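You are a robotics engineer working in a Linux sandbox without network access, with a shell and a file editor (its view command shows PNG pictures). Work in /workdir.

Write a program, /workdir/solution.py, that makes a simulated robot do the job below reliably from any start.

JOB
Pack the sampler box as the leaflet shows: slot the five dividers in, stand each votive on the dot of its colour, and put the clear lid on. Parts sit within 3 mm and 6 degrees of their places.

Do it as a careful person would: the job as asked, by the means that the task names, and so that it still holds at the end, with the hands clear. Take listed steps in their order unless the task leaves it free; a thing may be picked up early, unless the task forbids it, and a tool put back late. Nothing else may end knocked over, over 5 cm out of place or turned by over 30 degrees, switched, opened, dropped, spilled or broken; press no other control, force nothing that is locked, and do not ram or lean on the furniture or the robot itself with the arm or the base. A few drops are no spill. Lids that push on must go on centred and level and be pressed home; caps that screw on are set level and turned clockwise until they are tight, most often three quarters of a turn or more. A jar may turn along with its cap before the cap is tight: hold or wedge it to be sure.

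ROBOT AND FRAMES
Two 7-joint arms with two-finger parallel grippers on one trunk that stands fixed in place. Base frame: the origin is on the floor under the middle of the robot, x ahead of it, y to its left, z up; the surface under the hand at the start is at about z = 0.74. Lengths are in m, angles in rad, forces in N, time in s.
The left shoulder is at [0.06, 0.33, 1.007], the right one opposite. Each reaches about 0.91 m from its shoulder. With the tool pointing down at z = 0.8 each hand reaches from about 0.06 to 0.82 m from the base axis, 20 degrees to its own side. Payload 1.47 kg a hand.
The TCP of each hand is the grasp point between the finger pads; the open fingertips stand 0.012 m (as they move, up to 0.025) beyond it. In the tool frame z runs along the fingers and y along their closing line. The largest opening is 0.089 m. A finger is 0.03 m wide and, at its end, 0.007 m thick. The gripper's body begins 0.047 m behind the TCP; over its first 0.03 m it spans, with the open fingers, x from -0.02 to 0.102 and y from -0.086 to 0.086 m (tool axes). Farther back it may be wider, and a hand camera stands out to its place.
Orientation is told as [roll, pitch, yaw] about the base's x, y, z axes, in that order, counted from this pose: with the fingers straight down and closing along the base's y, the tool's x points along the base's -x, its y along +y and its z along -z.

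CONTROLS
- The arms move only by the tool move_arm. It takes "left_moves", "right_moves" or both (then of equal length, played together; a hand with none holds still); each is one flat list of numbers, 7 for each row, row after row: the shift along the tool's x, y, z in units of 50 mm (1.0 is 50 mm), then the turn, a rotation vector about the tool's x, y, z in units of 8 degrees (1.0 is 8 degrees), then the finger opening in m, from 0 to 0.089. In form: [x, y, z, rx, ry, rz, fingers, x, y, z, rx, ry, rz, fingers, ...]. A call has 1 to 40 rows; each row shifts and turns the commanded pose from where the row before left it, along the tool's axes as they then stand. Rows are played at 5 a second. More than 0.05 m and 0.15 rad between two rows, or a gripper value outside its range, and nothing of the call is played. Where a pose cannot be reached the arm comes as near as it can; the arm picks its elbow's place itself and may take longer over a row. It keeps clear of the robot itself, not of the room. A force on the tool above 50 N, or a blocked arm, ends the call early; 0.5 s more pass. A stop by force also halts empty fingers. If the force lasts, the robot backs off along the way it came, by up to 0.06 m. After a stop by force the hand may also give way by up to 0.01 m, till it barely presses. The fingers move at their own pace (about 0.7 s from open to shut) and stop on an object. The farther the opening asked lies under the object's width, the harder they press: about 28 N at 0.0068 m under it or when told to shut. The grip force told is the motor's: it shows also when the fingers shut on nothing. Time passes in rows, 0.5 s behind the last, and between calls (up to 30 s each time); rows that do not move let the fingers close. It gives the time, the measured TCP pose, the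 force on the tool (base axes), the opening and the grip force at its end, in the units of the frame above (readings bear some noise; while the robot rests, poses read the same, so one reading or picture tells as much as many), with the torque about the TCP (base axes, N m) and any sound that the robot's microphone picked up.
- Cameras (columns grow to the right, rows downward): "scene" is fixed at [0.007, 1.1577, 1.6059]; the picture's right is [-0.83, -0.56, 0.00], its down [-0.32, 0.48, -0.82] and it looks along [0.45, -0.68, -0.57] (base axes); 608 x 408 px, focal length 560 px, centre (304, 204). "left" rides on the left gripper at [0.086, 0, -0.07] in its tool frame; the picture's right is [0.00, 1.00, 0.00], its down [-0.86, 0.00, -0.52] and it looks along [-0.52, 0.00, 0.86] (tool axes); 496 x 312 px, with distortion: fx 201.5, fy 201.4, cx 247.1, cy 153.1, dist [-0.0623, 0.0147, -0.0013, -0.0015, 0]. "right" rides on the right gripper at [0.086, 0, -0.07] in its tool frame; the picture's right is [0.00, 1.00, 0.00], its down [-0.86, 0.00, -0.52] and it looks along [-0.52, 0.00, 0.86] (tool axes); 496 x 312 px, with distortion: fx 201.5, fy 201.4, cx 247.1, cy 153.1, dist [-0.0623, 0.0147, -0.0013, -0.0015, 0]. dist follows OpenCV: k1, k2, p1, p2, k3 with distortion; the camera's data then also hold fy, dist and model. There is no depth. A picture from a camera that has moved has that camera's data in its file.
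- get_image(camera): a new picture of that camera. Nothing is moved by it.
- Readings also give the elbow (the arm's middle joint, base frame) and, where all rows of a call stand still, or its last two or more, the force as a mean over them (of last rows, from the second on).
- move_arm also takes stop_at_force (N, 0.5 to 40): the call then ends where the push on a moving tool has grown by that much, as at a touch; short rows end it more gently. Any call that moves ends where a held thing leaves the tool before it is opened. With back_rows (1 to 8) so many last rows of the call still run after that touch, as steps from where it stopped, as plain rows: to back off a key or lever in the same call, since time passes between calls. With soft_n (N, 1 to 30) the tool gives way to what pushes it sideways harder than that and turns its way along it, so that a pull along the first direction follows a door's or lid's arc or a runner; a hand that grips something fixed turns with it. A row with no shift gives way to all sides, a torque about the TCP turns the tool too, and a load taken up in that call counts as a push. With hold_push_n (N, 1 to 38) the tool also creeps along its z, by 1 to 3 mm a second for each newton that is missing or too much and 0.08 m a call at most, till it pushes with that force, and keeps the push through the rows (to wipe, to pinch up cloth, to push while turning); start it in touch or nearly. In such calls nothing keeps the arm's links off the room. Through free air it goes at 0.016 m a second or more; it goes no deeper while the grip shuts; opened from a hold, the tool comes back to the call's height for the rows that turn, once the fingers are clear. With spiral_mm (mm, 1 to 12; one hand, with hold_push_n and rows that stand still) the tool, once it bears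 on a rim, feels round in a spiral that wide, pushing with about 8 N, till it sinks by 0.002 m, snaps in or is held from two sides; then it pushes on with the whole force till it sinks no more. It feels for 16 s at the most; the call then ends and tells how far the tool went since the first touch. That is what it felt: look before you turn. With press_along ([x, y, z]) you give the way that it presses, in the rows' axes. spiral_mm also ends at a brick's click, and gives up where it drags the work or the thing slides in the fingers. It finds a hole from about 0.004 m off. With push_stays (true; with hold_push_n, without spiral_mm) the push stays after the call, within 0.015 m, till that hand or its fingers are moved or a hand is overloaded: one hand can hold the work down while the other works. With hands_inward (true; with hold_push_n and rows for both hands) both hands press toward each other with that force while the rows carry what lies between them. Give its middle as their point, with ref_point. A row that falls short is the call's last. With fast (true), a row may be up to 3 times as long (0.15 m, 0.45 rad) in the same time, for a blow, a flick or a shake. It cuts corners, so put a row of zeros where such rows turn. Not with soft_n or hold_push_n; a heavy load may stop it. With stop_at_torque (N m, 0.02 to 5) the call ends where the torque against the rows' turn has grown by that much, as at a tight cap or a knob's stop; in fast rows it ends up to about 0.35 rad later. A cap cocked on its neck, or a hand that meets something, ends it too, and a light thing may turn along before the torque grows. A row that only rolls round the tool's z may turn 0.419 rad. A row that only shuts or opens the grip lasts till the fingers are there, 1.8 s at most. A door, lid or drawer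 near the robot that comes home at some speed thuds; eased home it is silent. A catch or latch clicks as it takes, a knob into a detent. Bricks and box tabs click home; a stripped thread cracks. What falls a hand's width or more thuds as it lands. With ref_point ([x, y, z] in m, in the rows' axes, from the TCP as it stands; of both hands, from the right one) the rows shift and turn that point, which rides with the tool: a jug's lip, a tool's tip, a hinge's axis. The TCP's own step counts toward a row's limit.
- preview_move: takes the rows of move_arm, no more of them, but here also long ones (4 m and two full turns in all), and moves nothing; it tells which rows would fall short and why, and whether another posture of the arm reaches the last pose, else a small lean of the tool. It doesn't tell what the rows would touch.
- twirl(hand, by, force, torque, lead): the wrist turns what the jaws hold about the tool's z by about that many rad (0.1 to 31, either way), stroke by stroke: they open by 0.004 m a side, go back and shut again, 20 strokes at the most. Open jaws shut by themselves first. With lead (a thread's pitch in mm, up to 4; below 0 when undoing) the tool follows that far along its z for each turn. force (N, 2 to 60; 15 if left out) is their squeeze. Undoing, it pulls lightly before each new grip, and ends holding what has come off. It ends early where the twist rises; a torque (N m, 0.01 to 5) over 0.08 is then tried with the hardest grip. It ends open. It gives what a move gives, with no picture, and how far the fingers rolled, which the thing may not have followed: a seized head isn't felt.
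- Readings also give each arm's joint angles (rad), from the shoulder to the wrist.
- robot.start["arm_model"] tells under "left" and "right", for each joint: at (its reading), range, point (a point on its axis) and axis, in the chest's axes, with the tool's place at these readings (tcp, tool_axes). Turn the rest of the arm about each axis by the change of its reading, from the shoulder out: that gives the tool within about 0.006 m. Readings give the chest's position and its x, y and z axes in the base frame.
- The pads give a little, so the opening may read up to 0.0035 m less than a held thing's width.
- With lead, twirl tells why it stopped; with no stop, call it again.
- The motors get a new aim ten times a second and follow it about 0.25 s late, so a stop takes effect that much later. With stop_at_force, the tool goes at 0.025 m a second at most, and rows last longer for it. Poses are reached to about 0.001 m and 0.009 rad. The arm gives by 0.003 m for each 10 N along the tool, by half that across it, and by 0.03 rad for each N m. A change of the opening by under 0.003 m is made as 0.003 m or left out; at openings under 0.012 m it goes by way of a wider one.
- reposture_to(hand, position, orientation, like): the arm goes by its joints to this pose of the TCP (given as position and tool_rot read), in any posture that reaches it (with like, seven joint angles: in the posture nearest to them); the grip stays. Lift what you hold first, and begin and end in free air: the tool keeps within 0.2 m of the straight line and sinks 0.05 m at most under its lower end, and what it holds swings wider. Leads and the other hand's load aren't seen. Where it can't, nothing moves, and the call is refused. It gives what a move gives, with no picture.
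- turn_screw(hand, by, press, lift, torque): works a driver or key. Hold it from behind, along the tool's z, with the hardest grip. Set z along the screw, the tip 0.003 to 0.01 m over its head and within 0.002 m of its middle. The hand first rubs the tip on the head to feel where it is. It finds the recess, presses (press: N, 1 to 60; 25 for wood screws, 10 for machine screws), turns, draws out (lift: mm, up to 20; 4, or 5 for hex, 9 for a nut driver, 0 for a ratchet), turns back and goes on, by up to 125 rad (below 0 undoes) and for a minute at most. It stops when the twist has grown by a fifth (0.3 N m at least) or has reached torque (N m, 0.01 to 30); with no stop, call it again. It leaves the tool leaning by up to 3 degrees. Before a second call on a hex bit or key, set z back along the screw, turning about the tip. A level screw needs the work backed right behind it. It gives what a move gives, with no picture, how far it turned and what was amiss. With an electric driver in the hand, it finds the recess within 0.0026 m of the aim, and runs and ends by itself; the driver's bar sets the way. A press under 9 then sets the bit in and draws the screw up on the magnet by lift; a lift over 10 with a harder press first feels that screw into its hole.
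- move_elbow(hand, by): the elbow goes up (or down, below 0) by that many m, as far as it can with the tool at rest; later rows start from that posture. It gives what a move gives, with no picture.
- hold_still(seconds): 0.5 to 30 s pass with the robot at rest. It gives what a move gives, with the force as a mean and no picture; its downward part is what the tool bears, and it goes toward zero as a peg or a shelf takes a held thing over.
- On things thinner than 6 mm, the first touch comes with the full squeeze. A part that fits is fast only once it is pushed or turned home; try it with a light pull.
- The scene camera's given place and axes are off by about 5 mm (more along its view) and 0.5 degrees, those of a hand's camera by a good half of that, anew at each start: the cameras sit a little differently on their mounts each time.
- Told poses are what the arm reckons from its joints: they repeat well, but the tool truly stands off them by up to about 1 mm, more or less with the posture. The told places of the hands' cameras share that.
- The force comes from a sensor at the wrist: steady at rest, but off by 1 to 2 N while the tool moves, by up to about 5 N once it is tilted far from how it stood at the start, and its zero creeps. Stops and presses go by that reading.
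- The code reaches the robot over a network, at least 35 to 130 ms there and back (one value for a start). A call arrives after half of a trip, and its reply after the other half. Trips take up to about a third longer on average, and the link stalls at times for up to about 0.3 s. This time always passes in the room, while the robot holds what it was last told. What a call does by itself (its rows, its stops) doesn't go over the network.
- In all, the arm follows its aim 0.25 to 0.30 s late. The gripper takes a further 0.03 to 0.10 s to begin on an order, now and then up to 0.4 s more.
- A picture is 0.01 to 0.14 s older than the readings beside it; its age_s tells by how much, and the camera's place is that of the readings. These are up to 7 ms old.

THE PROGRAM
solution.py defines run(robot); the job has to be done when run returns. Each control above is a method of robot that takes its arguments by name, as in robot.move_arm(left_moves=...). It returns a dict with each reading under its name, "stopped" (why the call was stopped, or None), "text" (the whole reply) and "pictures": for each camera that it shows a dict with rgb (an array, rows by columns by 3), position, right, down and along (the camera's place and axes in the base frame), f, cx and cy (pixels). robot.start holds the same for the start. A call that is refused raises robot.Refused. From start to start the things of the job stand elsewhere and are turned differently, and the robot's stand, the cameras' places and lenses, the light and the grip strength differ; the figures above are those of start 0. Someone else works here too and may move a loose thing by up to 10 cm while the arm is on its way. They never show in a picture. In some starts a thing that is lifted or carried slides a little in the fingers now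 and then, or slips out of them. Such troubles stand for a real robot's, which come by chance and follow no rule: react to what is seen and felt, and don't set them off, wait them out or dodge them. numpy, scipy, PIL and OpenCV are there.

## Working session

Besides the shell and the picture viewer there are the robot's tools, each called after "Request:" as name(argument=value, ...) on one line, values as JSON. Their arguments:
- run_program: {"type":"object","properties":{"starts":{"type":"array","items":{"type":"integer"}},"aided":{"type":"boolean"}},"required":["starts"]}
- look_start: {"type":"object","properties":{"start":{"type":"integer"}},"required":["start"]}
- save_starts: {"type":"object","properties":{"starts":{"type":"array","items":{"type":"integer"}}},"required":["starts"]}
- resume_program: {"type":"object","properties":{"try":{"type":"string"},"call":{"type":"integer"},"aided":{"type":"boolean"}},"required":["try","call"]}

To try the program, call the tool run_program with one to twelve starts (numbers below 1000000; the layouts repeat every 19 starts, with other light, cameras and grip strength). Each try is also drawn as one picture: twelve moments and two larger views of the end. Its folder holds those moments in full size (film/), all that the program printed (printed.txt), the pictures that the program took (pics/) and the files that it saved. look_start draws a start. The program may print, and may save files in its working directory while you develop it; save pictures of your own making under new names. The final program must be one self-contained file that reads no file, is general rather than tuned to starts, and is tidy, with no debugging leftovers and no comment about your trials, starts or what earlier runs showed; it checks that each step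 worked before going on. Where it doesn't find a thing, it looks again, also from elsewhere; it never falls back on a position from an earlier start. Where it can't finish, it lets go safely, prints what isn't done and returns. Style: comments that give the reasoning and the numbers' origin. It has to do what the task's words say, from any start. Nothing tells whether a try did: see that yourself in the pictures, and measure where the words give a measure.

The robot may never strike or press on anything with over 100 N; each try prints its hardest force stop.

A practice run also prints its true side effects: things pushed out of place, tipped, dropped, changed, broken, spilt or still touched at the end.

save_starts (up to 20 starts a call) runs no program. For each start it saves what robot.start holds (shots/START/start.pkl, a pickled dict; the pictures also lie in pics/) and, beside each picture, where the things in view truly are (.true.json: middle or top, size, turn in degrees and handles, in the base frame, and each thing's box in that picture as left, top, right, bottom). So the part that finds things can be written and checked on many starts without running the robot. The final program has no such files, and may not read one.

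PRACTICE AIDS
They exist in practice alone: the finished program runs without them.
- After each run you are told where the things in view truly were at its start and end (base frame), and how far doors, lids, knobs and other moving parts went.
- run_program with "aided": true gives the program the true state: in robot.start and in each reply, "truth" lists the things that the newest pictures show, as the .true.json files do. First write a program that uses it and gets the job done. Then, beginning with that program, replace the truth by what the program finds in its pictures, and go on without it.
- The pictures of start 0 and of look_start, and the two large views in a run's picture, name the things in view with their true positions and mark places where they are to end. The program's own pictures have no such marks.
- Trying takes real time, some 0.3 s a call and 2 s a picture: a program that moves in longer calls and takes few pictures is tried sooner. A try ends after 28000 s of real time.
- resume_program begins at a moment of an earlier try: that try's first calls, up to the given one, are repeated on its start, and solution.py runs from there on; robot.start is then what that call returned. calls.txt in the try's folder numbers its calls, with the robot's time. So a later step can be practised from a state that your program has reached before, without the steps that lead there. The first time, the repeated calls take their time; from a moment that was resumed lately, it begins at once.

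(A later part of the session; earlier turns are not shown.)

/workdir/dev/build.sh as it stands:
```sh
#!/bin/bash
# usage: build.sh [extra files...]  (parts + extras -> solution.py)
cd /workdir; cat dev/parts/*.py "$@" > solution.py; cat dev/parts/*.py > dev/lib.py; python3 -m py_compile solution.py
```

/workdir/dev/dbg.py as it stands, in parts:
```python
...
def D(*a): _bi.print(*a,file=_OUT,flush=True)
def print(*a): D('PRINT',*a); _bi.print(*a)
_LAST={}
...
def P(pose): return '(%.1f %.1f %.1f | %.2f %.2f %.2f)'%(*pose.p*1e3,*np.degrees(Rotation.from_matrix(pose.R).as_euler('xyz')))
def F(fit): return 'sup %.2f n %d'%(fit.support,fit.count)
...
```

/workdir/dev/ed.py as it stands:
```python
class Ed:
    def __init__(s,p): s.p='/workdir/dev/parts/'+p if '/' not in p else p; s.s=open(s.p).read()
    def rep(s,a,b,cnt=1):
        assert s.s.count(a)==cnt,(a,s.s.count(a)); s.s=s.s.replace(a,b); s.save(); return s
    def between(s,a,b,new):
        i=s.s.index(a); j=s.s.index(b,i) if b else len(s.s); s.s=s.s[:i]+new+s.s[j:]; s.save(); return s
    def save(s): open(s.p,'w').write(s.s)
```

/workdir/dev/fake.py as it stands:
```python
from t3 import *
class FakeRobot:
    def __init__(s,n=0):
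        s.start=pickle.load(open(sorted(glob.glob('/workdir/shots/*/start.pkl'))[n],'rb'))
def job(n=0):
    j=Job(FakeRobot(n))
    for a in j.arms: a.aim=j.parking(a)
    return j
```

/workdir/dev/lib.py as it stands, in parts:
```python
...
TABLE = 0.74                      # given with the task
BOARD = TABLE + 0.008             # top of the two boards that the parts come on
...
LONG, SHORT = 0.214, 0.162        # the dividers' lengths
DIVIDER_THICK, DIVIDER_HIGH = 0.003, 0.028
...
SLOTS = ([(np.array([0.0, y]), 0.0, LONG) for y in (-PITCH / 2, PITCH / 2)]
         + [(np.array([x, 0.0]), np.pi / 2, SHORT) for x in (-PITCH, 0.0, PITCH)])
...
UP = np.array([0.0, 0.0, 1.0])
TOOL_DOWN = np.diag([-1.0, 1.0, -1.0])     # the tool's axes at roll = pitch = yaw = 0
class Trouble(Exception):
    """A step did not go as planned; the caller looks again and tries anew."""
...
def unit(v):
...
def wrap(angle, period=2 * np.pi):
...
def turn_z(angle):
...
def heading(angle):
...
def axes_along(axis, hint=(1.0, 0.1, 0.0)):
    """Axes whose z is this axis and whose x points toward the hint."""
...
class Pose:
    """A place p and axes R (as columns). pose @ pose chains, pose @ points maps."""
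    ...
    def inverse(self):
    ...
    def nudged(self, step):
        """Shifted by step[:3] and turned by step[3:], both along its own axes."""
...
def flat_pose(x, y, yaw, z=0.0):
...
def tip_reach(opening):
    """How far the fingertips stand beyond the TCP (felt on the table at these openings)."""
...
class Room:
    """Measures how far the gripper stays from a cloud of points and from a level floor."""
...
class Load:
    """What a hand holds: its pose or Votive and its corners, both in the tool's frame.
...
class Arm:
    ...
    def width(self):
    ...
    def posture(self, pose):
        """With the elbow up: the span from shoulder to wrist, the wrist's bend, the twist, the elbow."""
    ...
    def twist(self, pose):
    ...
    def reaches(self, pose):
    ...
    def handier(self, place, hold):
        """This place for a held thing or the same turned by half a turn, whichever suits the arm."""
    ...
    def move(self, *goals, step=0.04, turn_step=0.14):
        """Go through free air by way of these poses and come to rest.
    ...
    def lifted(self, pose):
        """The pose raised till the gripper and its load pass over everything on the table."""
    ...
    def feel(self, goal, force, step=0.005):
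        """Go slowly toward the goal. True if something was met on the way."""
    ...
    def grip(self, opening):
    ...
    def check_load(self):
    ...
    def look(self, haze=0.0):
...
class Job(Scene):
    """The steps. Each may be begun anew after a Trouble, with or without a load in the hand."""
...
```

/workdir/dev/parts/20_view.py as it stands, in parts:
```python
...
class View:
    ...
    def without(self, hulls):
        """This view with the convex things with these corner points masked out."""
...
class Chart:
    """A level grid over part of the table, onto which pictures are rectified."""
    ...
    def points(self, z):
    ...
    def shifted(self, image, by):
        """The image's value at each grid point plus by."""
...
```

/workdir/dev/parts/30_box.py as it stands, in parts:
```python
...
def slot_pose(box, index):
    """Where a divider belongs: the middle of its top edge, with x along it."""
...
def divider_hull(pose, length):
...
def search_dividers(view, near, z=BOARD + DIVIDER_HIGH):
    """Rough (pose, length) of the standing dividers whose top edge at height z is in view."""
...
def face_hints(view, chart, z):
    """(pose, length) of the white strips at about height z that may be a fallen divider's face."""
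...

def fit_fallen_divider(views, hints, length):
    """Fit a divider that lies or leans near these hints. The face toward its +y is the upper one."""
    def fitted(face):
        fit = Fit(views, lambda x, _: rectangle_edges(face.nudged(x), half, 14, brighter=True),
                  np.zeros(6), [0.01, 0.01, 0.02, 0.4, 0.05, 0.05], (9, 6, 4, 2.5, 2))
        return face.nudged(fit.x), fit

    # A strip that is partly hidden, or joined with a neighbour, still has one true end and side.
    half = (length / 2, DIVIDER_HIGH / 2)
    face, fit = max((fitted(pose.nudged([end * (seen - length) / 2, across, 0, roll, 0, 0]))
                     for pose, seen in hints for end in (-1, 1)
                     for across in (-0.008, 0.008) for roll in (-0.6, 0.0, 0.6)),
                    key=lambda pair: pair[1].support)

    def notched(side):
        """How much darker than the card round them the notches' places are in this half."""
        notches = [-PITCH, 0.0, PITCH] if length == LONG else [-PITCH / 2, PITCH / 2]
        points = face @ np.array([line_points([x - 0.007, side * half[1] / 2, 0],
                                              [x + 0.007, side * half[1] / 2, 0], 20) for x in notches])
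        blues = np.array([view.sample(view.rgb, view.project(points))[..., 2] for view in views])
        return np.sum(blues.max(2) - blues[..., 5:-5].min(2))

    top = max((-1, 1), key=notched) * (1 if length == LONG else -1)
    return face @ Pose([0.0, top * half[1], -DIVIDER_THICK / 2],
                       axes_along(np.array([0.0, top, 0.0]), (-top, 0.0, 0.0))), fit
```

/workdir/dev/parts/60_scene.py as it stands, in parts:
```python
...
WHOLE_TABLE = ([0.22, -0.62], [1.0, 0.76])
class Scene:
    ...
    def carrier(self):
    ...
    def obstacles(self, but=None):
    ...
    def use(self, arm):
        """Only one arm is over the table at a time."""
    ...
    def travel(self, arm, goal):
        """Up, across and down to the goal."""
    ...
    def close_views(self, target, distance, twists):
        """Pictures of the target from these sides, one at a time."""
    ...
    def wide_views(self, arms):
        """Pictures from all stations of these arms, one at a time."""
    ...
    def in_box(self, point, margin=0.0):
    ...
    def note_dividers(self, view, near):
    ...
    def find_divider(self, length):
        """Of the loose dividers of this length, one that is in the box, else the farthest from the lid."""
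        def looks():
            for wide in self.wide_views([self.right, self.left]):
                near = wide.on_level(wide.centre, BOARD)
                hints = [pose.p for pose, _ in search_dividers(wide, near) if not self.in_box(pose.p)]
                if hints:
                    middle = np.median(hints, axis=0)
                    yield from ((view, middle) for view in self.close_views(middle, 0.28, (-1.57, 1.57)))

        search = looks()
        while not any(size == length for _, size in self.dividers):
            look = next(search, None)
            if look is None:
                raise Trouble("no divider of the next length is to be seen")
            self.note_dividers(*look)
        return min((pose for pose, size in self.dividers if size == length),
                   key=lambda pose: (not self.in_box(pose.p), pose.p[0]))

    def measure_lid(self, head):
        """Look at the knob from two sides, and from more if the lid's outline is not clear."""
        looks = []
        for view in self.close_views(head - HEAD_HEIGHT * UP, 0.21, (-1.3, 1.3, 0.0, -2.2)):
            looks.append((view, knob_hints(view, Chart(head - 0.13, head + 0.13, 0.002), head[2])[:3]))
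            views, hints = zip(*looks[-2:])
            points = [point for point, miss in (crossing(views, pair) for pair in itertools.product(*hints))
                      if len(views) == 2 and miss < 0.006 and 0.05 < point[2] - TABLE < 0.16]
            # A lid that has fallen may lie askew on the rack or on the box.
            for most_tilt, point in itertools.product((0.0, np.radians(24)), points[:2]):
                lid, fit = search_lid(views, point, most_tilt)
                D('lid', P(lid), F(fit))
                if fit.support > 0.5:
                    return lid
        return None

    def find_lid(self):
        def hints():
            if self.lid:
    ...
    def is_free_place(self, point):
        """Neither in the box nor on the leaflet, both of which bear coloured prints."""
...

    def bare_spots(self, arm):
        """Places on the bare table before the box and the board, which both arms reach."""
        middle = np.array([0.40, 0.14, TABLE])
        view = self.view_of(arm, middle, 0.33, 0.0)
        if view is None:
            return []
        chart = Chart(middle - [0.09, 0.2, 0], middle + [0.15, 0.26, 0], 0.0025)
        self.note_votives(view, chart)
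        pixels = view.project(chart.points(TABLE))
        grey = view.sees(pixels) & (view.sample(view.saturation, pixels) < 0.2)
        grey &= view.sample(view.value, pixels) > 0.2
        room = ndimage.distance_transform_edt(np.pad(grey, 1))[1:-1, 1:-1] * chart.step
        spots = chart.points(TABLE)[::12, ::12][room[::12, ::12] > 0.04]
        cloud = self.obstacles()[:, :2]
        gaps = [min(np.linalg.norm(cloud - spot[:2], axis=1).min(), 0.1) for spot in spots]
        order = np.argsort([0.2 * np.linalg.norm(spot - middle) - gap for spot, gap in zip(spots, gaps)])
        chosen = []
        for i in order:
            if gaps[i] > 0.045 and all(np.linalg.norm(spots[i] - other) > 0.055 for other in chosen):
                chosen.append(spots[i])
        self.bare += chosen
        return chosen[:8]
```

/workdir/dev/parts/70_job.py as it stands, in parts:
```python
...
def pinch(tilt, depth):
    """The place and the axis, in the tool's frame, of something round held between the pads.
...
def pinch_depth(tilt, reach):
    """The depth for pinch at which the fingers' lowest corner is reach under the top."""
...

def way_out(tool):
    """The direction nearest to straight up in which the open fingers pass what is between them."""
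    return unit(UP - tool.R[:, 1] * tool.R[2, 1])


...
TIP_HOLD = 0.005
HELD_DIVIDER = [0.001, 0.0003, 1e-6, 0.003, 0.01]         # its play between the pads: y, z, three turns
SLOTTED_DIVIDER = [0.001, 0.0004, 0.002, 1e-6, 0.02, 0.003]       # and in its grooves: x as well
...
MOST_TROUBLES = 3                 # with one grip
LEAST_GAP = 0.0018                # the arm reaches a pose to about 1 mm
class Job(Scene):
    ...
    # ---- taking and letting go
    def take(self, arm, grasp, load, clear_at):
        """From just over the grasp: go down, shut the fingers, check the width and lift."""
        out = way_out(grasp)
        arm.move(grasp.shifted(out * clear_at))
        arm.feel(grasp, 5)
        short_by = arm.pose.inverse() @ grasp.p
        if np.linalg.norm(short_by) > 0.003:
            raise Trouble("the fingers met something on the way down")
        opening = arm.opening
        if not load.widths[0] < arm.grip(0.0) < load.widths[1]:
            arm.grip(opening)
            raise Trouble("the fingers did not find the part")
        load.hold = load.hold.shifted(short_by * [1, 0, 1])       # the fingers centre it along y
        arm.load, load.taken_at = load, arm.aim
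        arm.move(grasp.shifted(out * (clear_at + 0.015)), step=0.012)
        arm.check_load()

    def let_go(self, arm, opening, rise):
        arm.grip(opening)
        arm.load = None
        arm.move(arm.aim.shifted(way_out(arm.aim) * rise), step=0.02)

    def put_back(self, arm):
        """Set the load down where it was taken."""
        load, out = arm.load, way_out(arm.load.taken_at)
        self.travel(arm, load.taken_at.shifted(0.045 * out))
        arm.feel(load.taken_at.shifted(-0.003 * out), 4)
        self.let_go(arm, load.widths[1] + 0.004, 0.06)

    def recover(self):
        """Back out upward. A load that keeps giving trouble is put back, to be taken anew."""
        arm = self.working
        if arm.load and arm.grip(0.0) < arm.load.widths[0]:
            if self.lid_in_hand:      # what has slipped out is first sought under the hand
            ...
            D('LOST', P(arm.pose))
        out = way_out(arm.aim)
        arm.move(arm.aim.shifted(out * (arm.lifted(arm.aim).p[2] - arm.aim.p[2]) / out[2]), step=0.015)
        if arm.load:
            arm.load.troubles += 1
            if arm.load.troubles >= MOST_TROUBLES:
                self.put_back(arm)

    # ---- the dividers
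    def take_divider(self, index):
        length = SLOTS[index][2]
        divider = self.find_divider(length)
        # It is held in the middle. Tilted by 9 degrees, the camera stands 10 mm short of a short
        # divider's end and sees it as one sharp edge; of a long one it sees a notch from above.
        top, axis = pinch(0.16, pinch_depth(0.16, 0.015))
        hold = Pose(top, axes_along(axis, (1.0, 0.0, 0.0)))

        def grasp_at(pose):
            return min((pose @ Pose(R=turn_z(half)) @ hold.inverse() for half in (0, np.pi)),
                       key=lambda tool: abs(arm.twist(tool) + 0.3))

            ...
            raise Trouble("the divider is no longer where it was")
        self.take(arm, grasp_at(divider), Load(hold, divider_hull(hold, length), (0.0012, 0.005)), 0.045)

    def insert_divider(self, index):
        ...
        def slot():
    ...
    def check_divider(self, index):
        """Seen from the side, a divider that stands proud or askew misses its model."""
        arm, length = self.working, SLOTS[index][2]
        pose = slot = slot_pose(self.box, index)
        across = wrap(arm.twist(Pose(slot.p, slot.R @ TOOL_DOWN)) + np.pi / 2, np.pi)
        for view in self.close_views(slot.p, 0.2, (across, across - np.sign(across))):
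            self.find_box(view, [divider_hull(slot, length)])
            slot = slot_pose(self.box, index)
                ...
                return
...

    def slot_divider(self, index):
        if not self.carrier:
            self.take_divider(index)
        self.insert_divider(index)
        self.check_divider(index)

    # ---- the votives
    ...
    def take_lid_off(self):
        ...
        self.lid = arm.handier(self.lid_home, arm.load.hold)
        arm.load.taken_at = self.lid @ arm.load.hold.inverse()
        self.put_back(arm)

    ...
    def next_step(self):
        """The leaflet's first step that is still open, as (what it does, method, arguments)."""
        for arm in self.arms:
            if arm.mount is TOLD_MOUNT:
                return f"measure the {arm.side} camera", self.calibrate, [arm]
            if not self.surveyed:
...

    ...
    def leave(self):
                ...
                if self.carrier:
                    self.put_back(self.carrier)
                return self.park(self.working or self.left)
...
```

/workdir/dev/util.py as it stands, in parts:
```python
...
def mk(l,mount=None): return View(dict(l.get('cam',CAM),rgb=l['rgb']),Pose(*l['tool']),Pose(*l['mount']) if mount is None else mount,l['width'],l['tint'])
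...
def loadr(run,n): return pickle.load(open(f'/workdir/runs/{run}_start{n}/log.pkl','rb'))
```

View /workdir/v/flat.png

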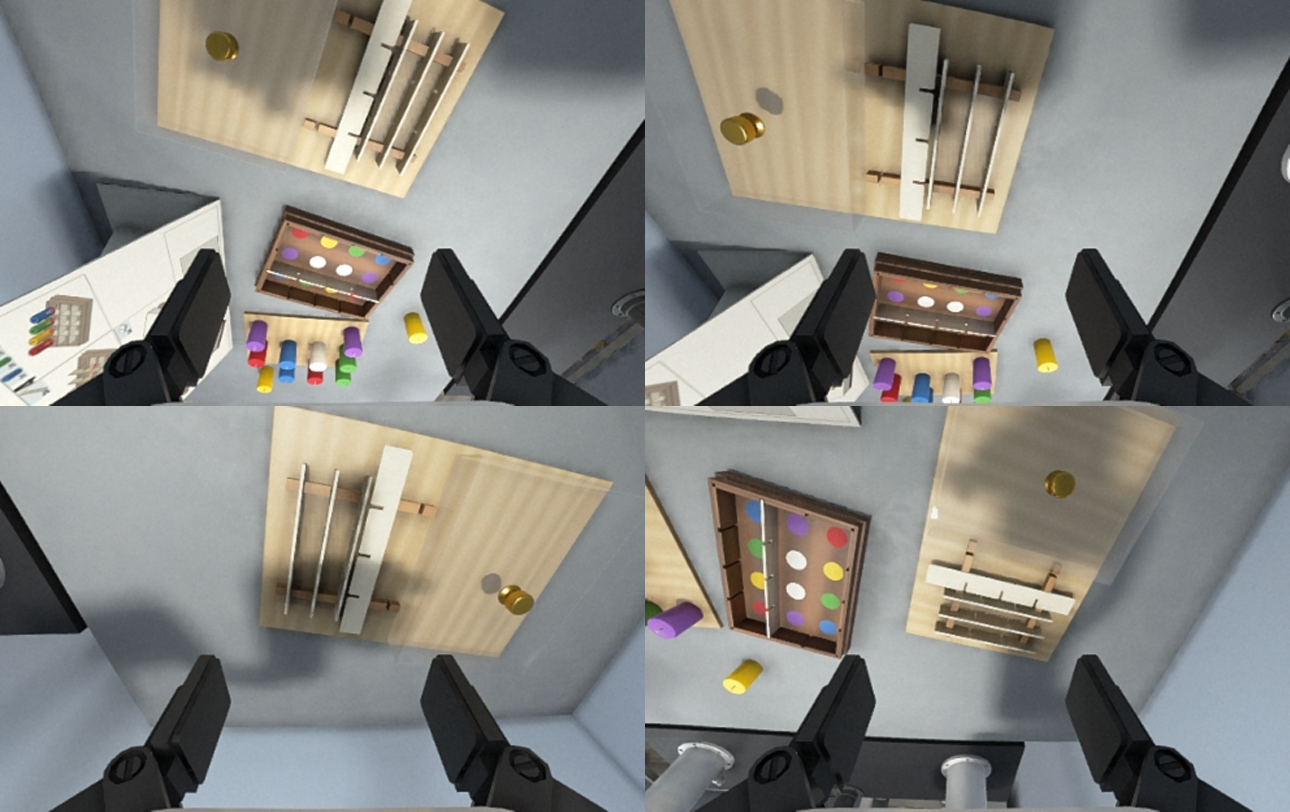

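```bash
cd /workdir/dev; cp -r parts parts_before_flat; python3 - <<'E'
from ed import Ed
e=Ed('60_scene.py')
e.rep('''            look = next(search, None)
            if look is None:
                raise Trouble("no divider of the next length is to be seen")
            self.note_dividers(*look)
        return min((pose for pose, size in self.dividers if size == length),
                   key=lambda pose: (not self.in_box(pose.p), pose.p[0]))
''','''            look = next(search, None)
            if look is None:
                return None
            self.note_dividers(*look)
        return min((pose for pose, size in self.dividers if size == length),
                   key=lambda pose: (not self.in_box(pose.p), pose.p[0]))

    def side_views(self, divider, distance, apart):
        """Pictures of a divider: one from square across it, one from this angle farther round."""
        across = wrap(self.working.twist(Pose(divider.p, divider.R @ TOOL_DOWN)) + np.pi / 2, np.pi)
        return self.close_views(divider.p, distance, (across, across - np.sign(across) * apart))

    def find_fallen_divider(self, length):
        standing = [divider_hull(*item) for item in self.dividers]
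        for wide in self.wide_views([self.right, self.left]):
            # It most likely lies on the rack's rails, which are 12 mm high.
            for hint in face_hints(wide, Chart(*WHOLE_TABLE, 0.002), BOARD + 0.012):
                if self.is_free_place(hint[0].p) or self.in_box(hint[0].p):
                    views = [view.without(standing) for view in self.side_views(hint[0], 0.25, 2.4)]
                    divider, fit = fit_fallen_divider(views or [wide], *hint, length)
                    D('fallen', P(hint[0]), hint[1], P(divider), F(fit))
                    if fit.support > 0.75:
                        return divider
        raise Trouble("no divider of the next length is to be seen")
''')
e.rep('''"""Of the loose dividers of this length, one that is in the box, else the farthest from the lid."""''',
      '''"""A standing loose divider of this length, or None: one in the box, else the farthest from the lid."""''')
e.rep('''    def bare_spots(self, arm):
        """Places on the bare table before the box and the board, which both arms reach."""
        middle = np.array([0.40, 0.14, TABLE])
''','''    def bare_spots(self, arm, y=0.14, length=0.0):
        """Places on the bare table before the box and the boards, bare for this length along y."""
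        middle = np.array([0.40, y, TABLE])
''')
e.rep('''        spots = chart.points(TABLE)[::12, ::12][room[::12, ::12] > 0.04]
        cloud = self.obstacles()[:, :2]
        gaps = [min(np.linalg.norm(cloud - spot[:2], axis=1).min(), 0.1) for spot in spots]
''','''        room = ndimage.minimum_filter1d(room, round(length / chart.step) + 1)
        spots = chart.points(TABLE)[::12, ::12][room[::12, ::12] > 0.04]
        cloud = self.obstacles()[:, :2]
        gaps = [np.hypot(*np.maximum(np.abs(cloud - spot[:2]) - [0, length / 2], 0).T).min(initial=0.1)
                for spot in spots]
''')
e=Ed('30_box.py')
e.rep('''def fit_fallen_divider(views, hints, length):
    """Fit a divider that lies or leans near these hints. The face toward its +y is the upper one."""''',
'''def fit_fallen_divider(views, strip, seen, length):
    """Fit a divider that lies or leans at a strip of the length seen. Its +y face is the upper one."""''')
e.rep('''    face, fit = max((fitted(pose.nudged([end * (seen - length) / 2, across, 0, roll, 0, 0]))
                     for pose, seen in hints for end in (-1, 1)
                     for across in (-0.008, 0.008) for roll in (-0.6, 0.0, 0.6)),
                    key=lambda pair: pair[1].support)
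''','''    face, fit = max((fitted(strip.nudged([end * (seen - length) / 2, across, 0, roll, 0, 0]))
                     for end in (-1, 1) for across in (-0.01, 0.0, 0.01) for roll in (-0.6, 0.0, 0.6)),
                    key=lambda pair: pair[1].count)
''')
e=Ed('70_job.py')
e.between('    def take(self, arm, grasp, load, clear_at):','    def let_go','''    def close_on(self, arm, grasp, load, slack=0.003):
        """From just over the grasp: go down to within slack of it, shut the fingers, check the width."""
        arm.feel(grasp, 5)
        short_by = arm.pose.inverse() @ grasp.p
        if np.linalg.norm(short_by) > slack:
            raise Trouble("the fingers met something on the way down")
        opening = arm.opening
        if not load.widths[0] < arm.grip(0.0) < load.widths[1]:
            arm.grip(opening)
            raise Trouble("the fingers did not find the part")
        load.hold = load.hold.shifted(short_by * [1, 0, 1])       # the fingers centre it along y
        arm.load, load.taken_at = load, arm.aim

    def take(self, arm, grasp, load, clear_at, slack=0.003):
        out = way_out(grasp)
        arm.move(grasp.shifted(out * clear_at))
        self.close_on(arm, grasp, load, slack)
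        arm.move(grasp.shifted(out * (clear_at + 0.015)), step=0.012)
        arm.check_load()

''')
e.rep('''    def put_back(self, arm):
        """Set the load down where it was taken."""
        load, out = arm.load, way_out(arm.load.taken_at)
''','''    def put_back(self):
        """Set the load down where it was taken."""
        arm = self.use(self.carrier)
        load, out = arm.load, way_out(arm.load.taken_at)
''')
e.rep('''        """Back out upward. A load that keeps giving trouble is put back, to be taken anew."""''','''        """See whether the load is still there, and back out upward."""''')
e.rep('''        out = way_out(arm.aim)
        arm.move(arm.aim.shifted(out * (arm.lifted(arm.aim).p[2] - arm.aim.p[2]) / out[2]), step=0.015)
        if arm.load:
            arm.load.troubles += 1
            if arm.load.troubles >= MOST_TROUBLES:
                self.put_back(arm)
''','''        if arm.load:
            arm.load.troubles += 1
        out = way_out(arm.aim)
        arm.move(arm.aim.shifted(out * (arm.lifted(arm.aim).p[2] - arm.aim.p[2]) / out[2]), step=0.015)
''')
e.between('    def take_divider(self, index):','        def grasp_at','''    def take_divider(self, divider, length):
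        load = divider_load(length)

''')
e.rep('''            return min((pose @ Pose(R=turn_z(half)) @ hold.inverse() for half in (0, np.pi)),''','''            return min((pose @ Pose(R=turn_z(half)) @ load.hold.inverse() for half in (0, np.pi)),''')
e.rep('''        self.take(arm, grasp_at(divider), Load(hold, divider_hull(hold, length), (0.0012, 0.005)), 0.045)
''','''        self.take(arm, grasp_at(divider), load, 0.045)

    def plan_handover(self, divider, length):
        """(giver, taker, the giver's grasp on this fallen divider, where it is handed over).

        The giver takes it by its edges at one end, which leaves the middle to the taker.
        At the handover the hands form a V, each leaning by 45 degrees from its own side.
        """
        room = Room(self.obstacles(), 0.0, EDGE_OPENING)          # the tips may touch the ground
        along, hold = divider.R[:, 0], divider_load(length).hold
        down, plans = -unit(UP - along * along[2]), []
        for (giver, taker), end, inset, camera, yaw in itertools.product(
                itertools.permutations(self.arms), (-1, 1), (0.014, 0.006), (-1, 1), (0.0, -0.8, 0.8)):
            middle = divider @ [end * (length / 2 - inset), 0.0, -DIVIDER_HIGH / 2]
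            depth = np.max((divider_hull(divider, length) - middle) @ down) + 0.003
            grasp = Pose(middle + (depth - tip_reach(EDGE_OPENING)) * down, axes_along(down, camera * along))
            side = np.sign(giver.shoulder[1])
            meeting = Pose(MEETING, turn_z(yaw) @ axes_along(unit(np.array([0, -side, 1])), (side, 0, 0)))
            if (giver.reaches(grasp) and giver.reaches(meeting @ divider.inverse() @ grasp)
                    and taker.reaches(taker.handier(meeting, hold) @ hold.inverse())):
                gap = room.gap(grasp)
                if gap > LEAST_GAP / 2:
                    plans.append((min(gap, 0.005) + 0.1 * inset - 0.002 * abs(yaw), giver, taker, grasp, meeting))
        if not plans:
            raise Trouble("the fallen divider can't be taken where it lies")
        return max(plans, key=lambda plan: plan[0])[1:]

    def stand_divider(self, length):
        """One hand can't take a flat divider by its faces, so it hands it to the other, which stands it up."""
        self.find_lid()           # it stands close to the rack
        divider = self.find_fallen_divider(length)
        giver, taker, grasp, meeting = self.plan_handover(divider, length)
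        D('handover', giver.side, P(grasp), P(meeting))
        load = divider_load(length)
        places = (taker.handier(flat_pose(*spot[:2], np.pi / 2, TABLE + DIVIDER_HIGH), load.hold)
                  for spot in self.bare_spots(giver, -0.05, length - 0.04))
        place = next((place for place in places if taker.reaches(place @ load.hold.inverse())), None)
        if not place:
            raise Trouble("there is no place to stand the divider")
        edgewise = grasp.inverse() @ divider
        by_edges = Load(edgewise, divider_hull(edgewise, length), (0.02, DIVIDER_HIGH + 0.004))
        by_edges.troubles = load.troubles = MOST_TROUBLES         # neither grip will do for the box
        self.use(giver).opening = EDGE_OPENING
        self.travel(giver, grasp.shifted(0.06 * UP))
        self.take(giver, grasp, by_edges, 0.04, 0.0055)
        self.travel(giver, meeting @ by_edges.hold.inverse())
        giver.check_load()
        self.working, taker.opening = taker, 0.02
        grasp = taker.handier(meeting, load.hold) @ load.hold.inverse()
        self.travel(taker, grasp.shifted(0.04 * way_out(grasp)))
        self.close_on(taker, grasp, load)
        load.taken_at = place @ load.hold.inverse()
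        self.dividers.append((place, length))
        self.working = giver
        self.let_go(giver, EDGE_OPENING + 0.01, 0.06)
        self.put_back()
''')
e.rep('''        arm, length = self.working, SLOTS[index][2]
        pose = slot = slot_pose(self.box, index)
        across = wrap(arm.twist(Pose(slot.p, slot.R @ TOOL_DOWN)) + np.pi / 2, np.pi)
        for view in self.close_views(slot.p, 0.2, (across, across - np.sign(across))):
''','''        length = SLOTS[index][2]
        pose = slot = slot_pose(self.box, index)
        for view in self.side_views(slot, 0.2, 1.0):
''')
e.rep('''        if not self.carrier:
            self.take_divider(index)
        self.insert_divider(index)
        self.check_divider(index)
''','''        length = SLOTS[index][2]
        if not self.carrier:
            divider = self.find_divider(length)
            if not divider:
                return self.stand_divider(length)
            self.take_divider(divider, length)
        self.insert_divider(index)
        self.check_divider(index)
''')
e.rep('''        arm.load.taken_at = self.lid @ arm.load.hold.inverse()
        self.put_back(arm)''','''        arm.load.taken_at = self.lid @ arm.load.hold.inverse()
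        self.put_back()''')
e.rep('''                    self.put_back(self.carrier)''','''                    self.put_back()''')
e.rep('''        """The leaflet's first step that is still open, as (what it does, method, arguments)."""
''','''        """The leaflet's first step that is still open, as (what it does, method, arguments)."""
        if self.carrier and self.carrier.load.troubles >= MOST_TROUBLES:
            return "put a part back to take it anew", self.put_back, []
''')
e.rep('''def way_out(tool):''','''def divider_load(length):
    """A divider held by its faces, in the middle.

    Tilted by 9 degrees, the camera stands 10 mm short of a short divider's end and sees
    it as one sharp edge; of a long one it sees a notch from above.
    """
    top, axis = pinch(0.16, pinch_depth(0.16, 0.015))
    hold = Pose(top, axes_along(axis, (1.0, 0.0, 0.0)))
    return Load(hold, divider_hull(hold, length), (0.0012, 0.005))


def way_out(tool):''')
e.rep('''HELD_DIVIDER = [''','''EDGE_OPENING = DIVIDER_HIGH + 0.008        # for taking a fallen divider by its edges
MEETING = (0.42, 0.0, 0.90)       # where the hands meet: between the arms, over the bare table
HELD_DIVIDER = [''')
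E
./build.sh dev/dbg.py; ./r.sh <<'E'
from fake import *
from util import *
import time
j=job()
L=loadr('027',104)
for w in (29,32,35):
    hs=face_hints(mk(L[w]),Chart(*WHOLE_TABLE,0.002),BOARD+0.012)
    for h in hs:
        t=time.time()
        d,fit=fit_fallen_divider([mk(L[30]),mk(L[31])],*h,LONG)
        print(w,P(h[0]),round(h[1],3),P(d),F(fit),round(time.time()-t,1))
        if fit.support>0.8: D_=d
j.dividers=[(p,l) for p,l in search_dividers(mk(L[31]),D_.p)]
print([(P(p),l) for p,l in j.dividers])
g,t,grasp,meet=j.plan_handover(D_,LONG)
print(g.side,P(grasp),P(meet),Room(j.obstacles(),0,EDGE_OPENING).gap(grasp))
print(g.posture(meet@D_.inverse()@grasp))
h=divider_load(LONG).hold
print(t.posture(t.handier(meet,h)@h.inverse()))
E
```

```text
29 (579.9 -343.5 760.0 | 0.00 0.00 78.67) 0.209 (564.7 -350.0 761.1 | 91.67 0.19 -101.30) sup 0.96 n 108 1.0
32 (576.9 -355.8 760.0 | 0.00 0.00 78.70) 0.217 (564.7 -350.0 761.1 | 91.66 0.19 -101.30) sup 0.96 n 108 1.0
32 (632.7 50.2 760.0 | 0.00 0.00 169.47) 0.149 (601.3 19.6 786.9 | 37.18 0.31 -13.58) sup 0.64 n 36 1.0
35 (265.2 -403.1 760.0 | 0.00 0.00 -151.22) 0.127 (274.1 -399.7 741.4 | 75.42 -4.70 18.96) sup 0.22 n 24 1.0
35 (411.9 -389.4 760.0 | 0.00 0.00 58.92) 0.107 (396.7 -442.7 724.5 | 167.86 0.15 -119.39) sup 0.43 n 30 0.9
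35 (580.1 -190.7 760.0 | 0.00 0.00 159.86) 0.098 (540.5 -154.3 776.9 | 39.21 -1.02 -17.67) sup 0.79 n 44 0.6
35 (579.8 -354.1 760.0 | 0.00 0.00 79.31) 0.214 (564.7 -349.9 761.4 | 90.31 0.19 -101.30) sup 0.99 n 111 0.6
[('(525.9 -343.9 776.0 | 0.00 0.00 78.00)', 0.162), ('(495.2 -338.7 776.0 | 0.00 0.00 78.00)', 0.162), ('(555.2 -350.1 776.0 | 0.00 0.00 78.00)', 0.162)]
right (598.2 -253.7 782.0 | 180.00 -0.19 78.70) (420.0 0.0 900.0 | 45.00 0.00 180.00) 0.0069488514833118825
(np.float64(0.4312904290218258), np.float64(0.8357280458817362), np.float64(0.4355074480320145), array([ 0.1706, -0.2869,  1.2799]))
(np.float64(0.33134146000284675), np.float64(0.49674019325942254), np.float64(-0.5946322264122386), array([0.0825, 0.3135, 1.3034]))
```

```bash
cd /workdir/dev; python3 - <<'E'
from ed import Ed
e=Ed('60_scene.py')
e.between('            for hint in face_hints(wide','        raise Trouble("no divider of the next','''            for strip, seen in face_hints(wide, Chart(*WHOLE_TABLE, 0.002), BOARD + 0.012):
                if not (self.is_free_place(strip.p) or self.in_box(strip.p)):
                    continue
                views = [view.without(standing) for view in self.side_views(strip, 0.25, 2.4)]
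                divider, fit = fit_fallen_divider(views or [wide], strip, seen, length)
                D('fallen', P(strip), round(seen, 3), P(divider), F(fit))
                if fit.support > 0.8 and fit.count > 60:          # one picture has 56 points
                    return divider
''')
E
cat > test_ddrop.py <<'E'


_take_divider=Job.take_divider
_N=[0,0]
def _td(self,divider,length):
    _take_divider(self,divider,length)
    rng=np.random.default_rng(int(abs(self.box.p[0]*self.box.p[1])*1e8)+_N[0])
    _N[0]+=1
    if divider.p[2]>TABLE+DIVIDER_HIGH+0.004 and _N[1]<3 and rng.random()<0.55:
        _N[1]+=1
        arm=self.carrier
        arm.move(arm.aim.shifted(UP*rng.uniform(0.0,0.03)))
        way=heading(rng.uniform(0.3,2.6))*rng.uniform(0.004,0.03)
        arm.move(arm.aim.shifted(way)@Pose(R=turn_z(rng.normal()*0.04)))
        D('DROP',np.round(way*1e3))
        arm.grip(0.02)
        arm.move(arm.aim.shifted(0.03*UP))
        arm.look()
        D('TRUTH',len(_LOG)-1,[(x['name'][0],x['centre'],x['yaw'],x['tilt']) for x in _LAST['r']['truth'] if 'divider' in x['name'] and (x['tilt']>2 or x['centre'][2]>0.763)])
        raise Trouble('forced drop')
Job.take_divider=_td
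_next=Job.next_step
def _ns(self):
    return None if len(self.slotted)==5 else _next(self)
Job.next_step=_ns
E
./build.sh dev/dbg.py dev/test_ddrop.py
```

```text
(no output)
```

Request:
run_program(starts=[0,1,2], aided=true)

```text
start 0: the program ran to its end; ended at 705 s after 329 calls; force stops 0; side effects: none; picture: runs/029_start0/film.png
truly, at the start (base frame, m): sampler box middle [0.575, 0.094, 0.757], turned -83.0 degrees; long divider middle [0.619, -0.173, 0.762], turned -90.0 degrees; long divider middle [0.588, -0.173, 0.762], turned -90.0 degrees; short divider middle [0.557, -0.173, 0.762], turned -90.0 degrees; short divider middle [0.526, -0.173, 0.762], turned -90.0 degrees; short divider middle [0.495, -0.173, 0.762], turned -90.0 degrees; votive middle [0.577, 0.42, 0.773], turned -90.0 degrees; votive middle [0.644, 0.286, 0.773], turned -90.0 degrees; votive middle [0.51, 0.353, 0.773], turned -90.0 degrees; votive middle [0.644, 0.42, 0.773], turned -90.0 degrees; votive middle [0.742, 0.265, 0.773], turned -10.0 degrees; votive middle [0.577, 0.353, 0.773], turned -90.0 degrees; votive middle [0.806, 0.451, 0.765], turned 96.0 degrees; votive middle [0.51, 0.286, 0.773], turned -90.0 degrees; votive middle [0.644, 0.353, 0.773], turned -90.0 degrees; votive middle [0.51, 0.42, 0.773], turned -90.0 degrees
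truly, at the end (base frame, m): sampler box middle [0.575, 0.094, 0.757], turned -84.0 degrees; long divider middle [0.615, 0.119, 0.764], turned -84.0 degrees; long divider middle [0.6, 0.101, 0.775], turned -84.0 degrees; short divider middle [0.556, -0.173, 0.762], turned -90.0 degrees; short divider middle [0.526, -0.173, 0.762], turned -90.0 degrees; short divider middle [0.495, -0.173, 0.762], turned -90.0 degrees; votive middle [0.577, 0.42, 0.773], turned -90.0 degrees; votive middle [0.644, 0.286, 0.773], turned -90.0 degrees; votive middle [0.51, 0.353, 0.773], turned -90.0 degrees; votive middle [0.644, 0.42, 0.773], turned -90.0 degrees; votive middle [0.742, 0.265, 0.773], turned -10.0 degrees; votive middle [0.577, 0.353, 0.773], turned -90.0 degrees; votive middle [0.806, 0.451, 0.765], turned 96.0 degrees; votive middle [0.51, 0.286, 0.773], turned -90.0 degrees; votive middle [0.644, 0.353, 0.773], turned -90.0 degrees; votive middle [0.51, 0.42, 0.773], turned -90.0 degrees
slot in divider 1: forced drop
slot in divider 1: forced drop
slot in divider 1: the divider does not sit in its slot
slot in divider 1: forced drop
slot in divider 1: the divider did not go home
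slot in divider 1: the divider did not go home
slot in divider 1: the divider is no longer where it was
slot in divider 1: the divider is no longer where it was
slot in divider 1: the divider did not go home
slot in divider 1: the divider does not sit in its slot
slot in divider 1: the divider is no longer where it was
slot in divider 1: the fallen divider can't be taken where it lies
Not finished: could not slot in divider 1. Dividers in: 0 of 5; votives on their dots: 0 of 12; lid not on.

start 1: the program ran to its end; ended at 2703 s after 1059 calls; force stops 0; side effects: none; picture: runs/029_start1/film.png
truly, at the start (base frame, m): sampler box middle [0.512, -0.029, 0.757], turned -89.0 degrees; long divider middle [0.62, -0.321, 0.762], turned -92.0 degrees; long divider middle [0.589, -0.32, 0.762], turned -92.0 degrees; short divider middle [0.558, -0.319, 0.762], turned -92.0 degrees; short divider middle [0.527, -0.318, 0.762], turned -92.0 degrees; short divider middle [0.496, -0.317, 0.762], turned -92.0 degrees; votive middle [0.576, 0.27, 0.773], turned -90.0 degrees; votive middle [0.643, 0.136, 0.773], turned -90.0 degrees; votive middle [0.509, 0.203, 0.773], turned -90.0 degrees; votive middle [0.643, 0.27, 0.773], turned -90.0 degrees; votive middle [0.728, 0.161, 0.773], turned 20.0 degrees; votive middle [0.576, 0.203, 0.773], turned -90.0 degrees; votive middle [0.704, 0.367, 0.765], turned -161.0 degrees; votive middle [0.509, 0.136, 0.773], turned -90.0 degrees; votive middle [0.643, 0.203, 0.773], turned -90.0 degrees; votive middle [0.509, 0.27, 0.773], turned -90.0 degrees
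truly, at the end (base frame, m): sampler box middle [0.513, -0.029, 0.757], turned -89.0 degrees; long divider middle [0.539, -0.029, 0.761], turned 91.0 degrees; long divider middle [0.601, -0.314, 0.761], turned -91.0 degrees; short divider middle [0.559, -0.319, 0.762], turned -92.0 degrees; short divider middle [0.528, -0.318, 0.762], turned -92.0 degrees; short divider middle [0.497, -0.317, 0.762], turned -92.0 degrees; votive middle [0.576, 0.27, 0.773], turned -90.0 degrees; votive middle [0.643, 0.136, 0.773], turned -90.0 degrees; votive middle [0.509, 0.203, 0.773], turned -90.0 degrees; votive middle [0.643, 0.27, 0.773], turned -90.0 degrees; votive middle [0.728, 0.161, 0.773], turned 20.0 degrees; votive middle [0.576, 0.203, 0.773], turned -90.0 degrees; votive middle [0.704, 0.367, 0.765], turned -161.0 degrees; votive middle [0.509, 0.136, 0.773], turned -90.0 degrees; votive middle [0.643, 0.203, 0.773], turned -90.0 degrees; votive middle [0.509, 0.27, 0.773], turned -90.0 degrees
slot in divider 1: forced drop
slot in divider 1: the fingers met something on the way down
slot in divider 1: the fingers met something on the way down
slot in divider 2: the fallen divider can't be taken where it lies
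slot in divider 2: the fallen divider can't be taken where it lies
slot in divider 2: the fallen divider can't be taken where it lies
slot in divider 2: the fallen divider can't be taken where it lies
slot in divider 2: the fallen divider can't be taken where it lies
slot in divider 2: the fallen divider can't be taken where it lies
slot in divider 2: the fallen divider can't be taken where it lies
slot in divider 2: the fallen divider can't be taken where it lies
slot in divider 2: the fallen divider can't be taken where it lies
slot in divider 2: the fallen divider can't be taken where it lies
slot in divider 2: the fallen divider can't be taken where it lies
slot in divider 2: the fallen divider can't be taken where it lies
Not finished: could not slot in divider 2. Dividers in: 1 of 5; votives on their dots: 0 of 12; lid not on.

start 2: the program ran to its end; ended at 586 s after 228 calls; force stops 0; side effects: none; picture: runs/029_start2/film.png
truly, at the start (base frame, m): sampler box middle [0.586, -0.048, 0.757], turned 175.0 degrees; long divider middle [0.669, -0.323, 0.762], turned -90.0 degrees; long divider middle [0.638, -0.323, 0.762], turned -90.0 degrees; short divider middle [0.607, -0.323, 0.762], turned -90.0 degrees; short divider middle [0.576, -0.323, 0.762], turned -90.0 degrees; short divider middle [0.545, -0.323, 0.762], turned -90.0 degrees; votive middle [0.627, 0.27, 0.773], turned -90.0 degrees; votive middle [0.819, 0.199, 0.769], turned -85.0 degrees; votive middle [0.56, 0.203, 0.773], turned -90.0 degrees; votive middle [0.694, 0.27, 0.773], turned -90.0 degrees; votive middle [0.776, 0.125, 0.773], turned 42.0 degrees; votive middle [0.627, 0.203, 0.773], turned -90.0 degrees; votive middle [0.779, 0.263, 0.773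], turned 100.0 degrees; votive middle [0.56, 0.136, 0.773], turned -90.0 degrees; votive middle [0.694, 0.203, 0.773], turned -90.0 degrees; votive middle [0.56, 0.27, 0.773], turned -90.0 degrees
truly, at the end (base frame, m): sampler box middle [0.585, -0.048, 0.757], turned 175.0 degrees; long divider middle [0.588, -0.022, 0.761], turned -5.0 degrees; long divider middle [0.636, -0.306, 0.771], turned -89.0 degrees; short divider middle [0.605, -0.323, 0.762], turned -90.0 degrees; short divider middle [0.574, -0.323, 0.762], turned -90.0 degrees; short divider middle [0.543, -0.324, 0.762], turned -90.0 degrees; votive middle [0.627, 0.27, 0.773], turned -90.0 degrees; votive middle [0.819, 0.199, 0.769], turned -85.0 degrees; votive middle [0.56, 0.203, 0.773], turned -90.0 degrees; votive middle [0.694, 0.27, 0.773], turned -90.0 degrees; votive middle [0.776, 0.125, 0.773], turned 42.0 degrees; votive middle [0.627, 0.203, 0.773], turned -90.0 degrees; votive middle [0.779, 0.263, 0.773], turned 100.0 degrees; votive middle [0.56, 0.136, 0.773], turned -90.0 degrees; votive middle [0.694, 0.203, 0.773], turned -90.0 degrees; votive middle [0.56, 0.27, 0.773], turned -90.0 degrees
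slot in divider 1: the right arm: stopped in row 6 (right hand): the held thing left the tool; the commanded pose is now the measured one
slot in divider 2: forced drop
slot in divider 2: the divider is no longer where it was
slot in divider 2: the divider is no longer where it was
slot in divider 2: the divider is no longer where it was
slot in divider 2: forced drop
slot in divider 2: the divider is no longer where it was
slot in divider 2: the divider is no longer where it was
slot in divider 2: the divider is no longer where it was
slot in divider 2: the divider is no longer where it was
slot in divider 2: the divider is no longer where it was
slot in divider 2: the divider is no longer where it was
slot in divider 2: the divider is no longer where it was
Not finished: could not slot in divider 2. Dividers in: 1 of 5; votives on their dots: 0 of 12; lid not on.
```

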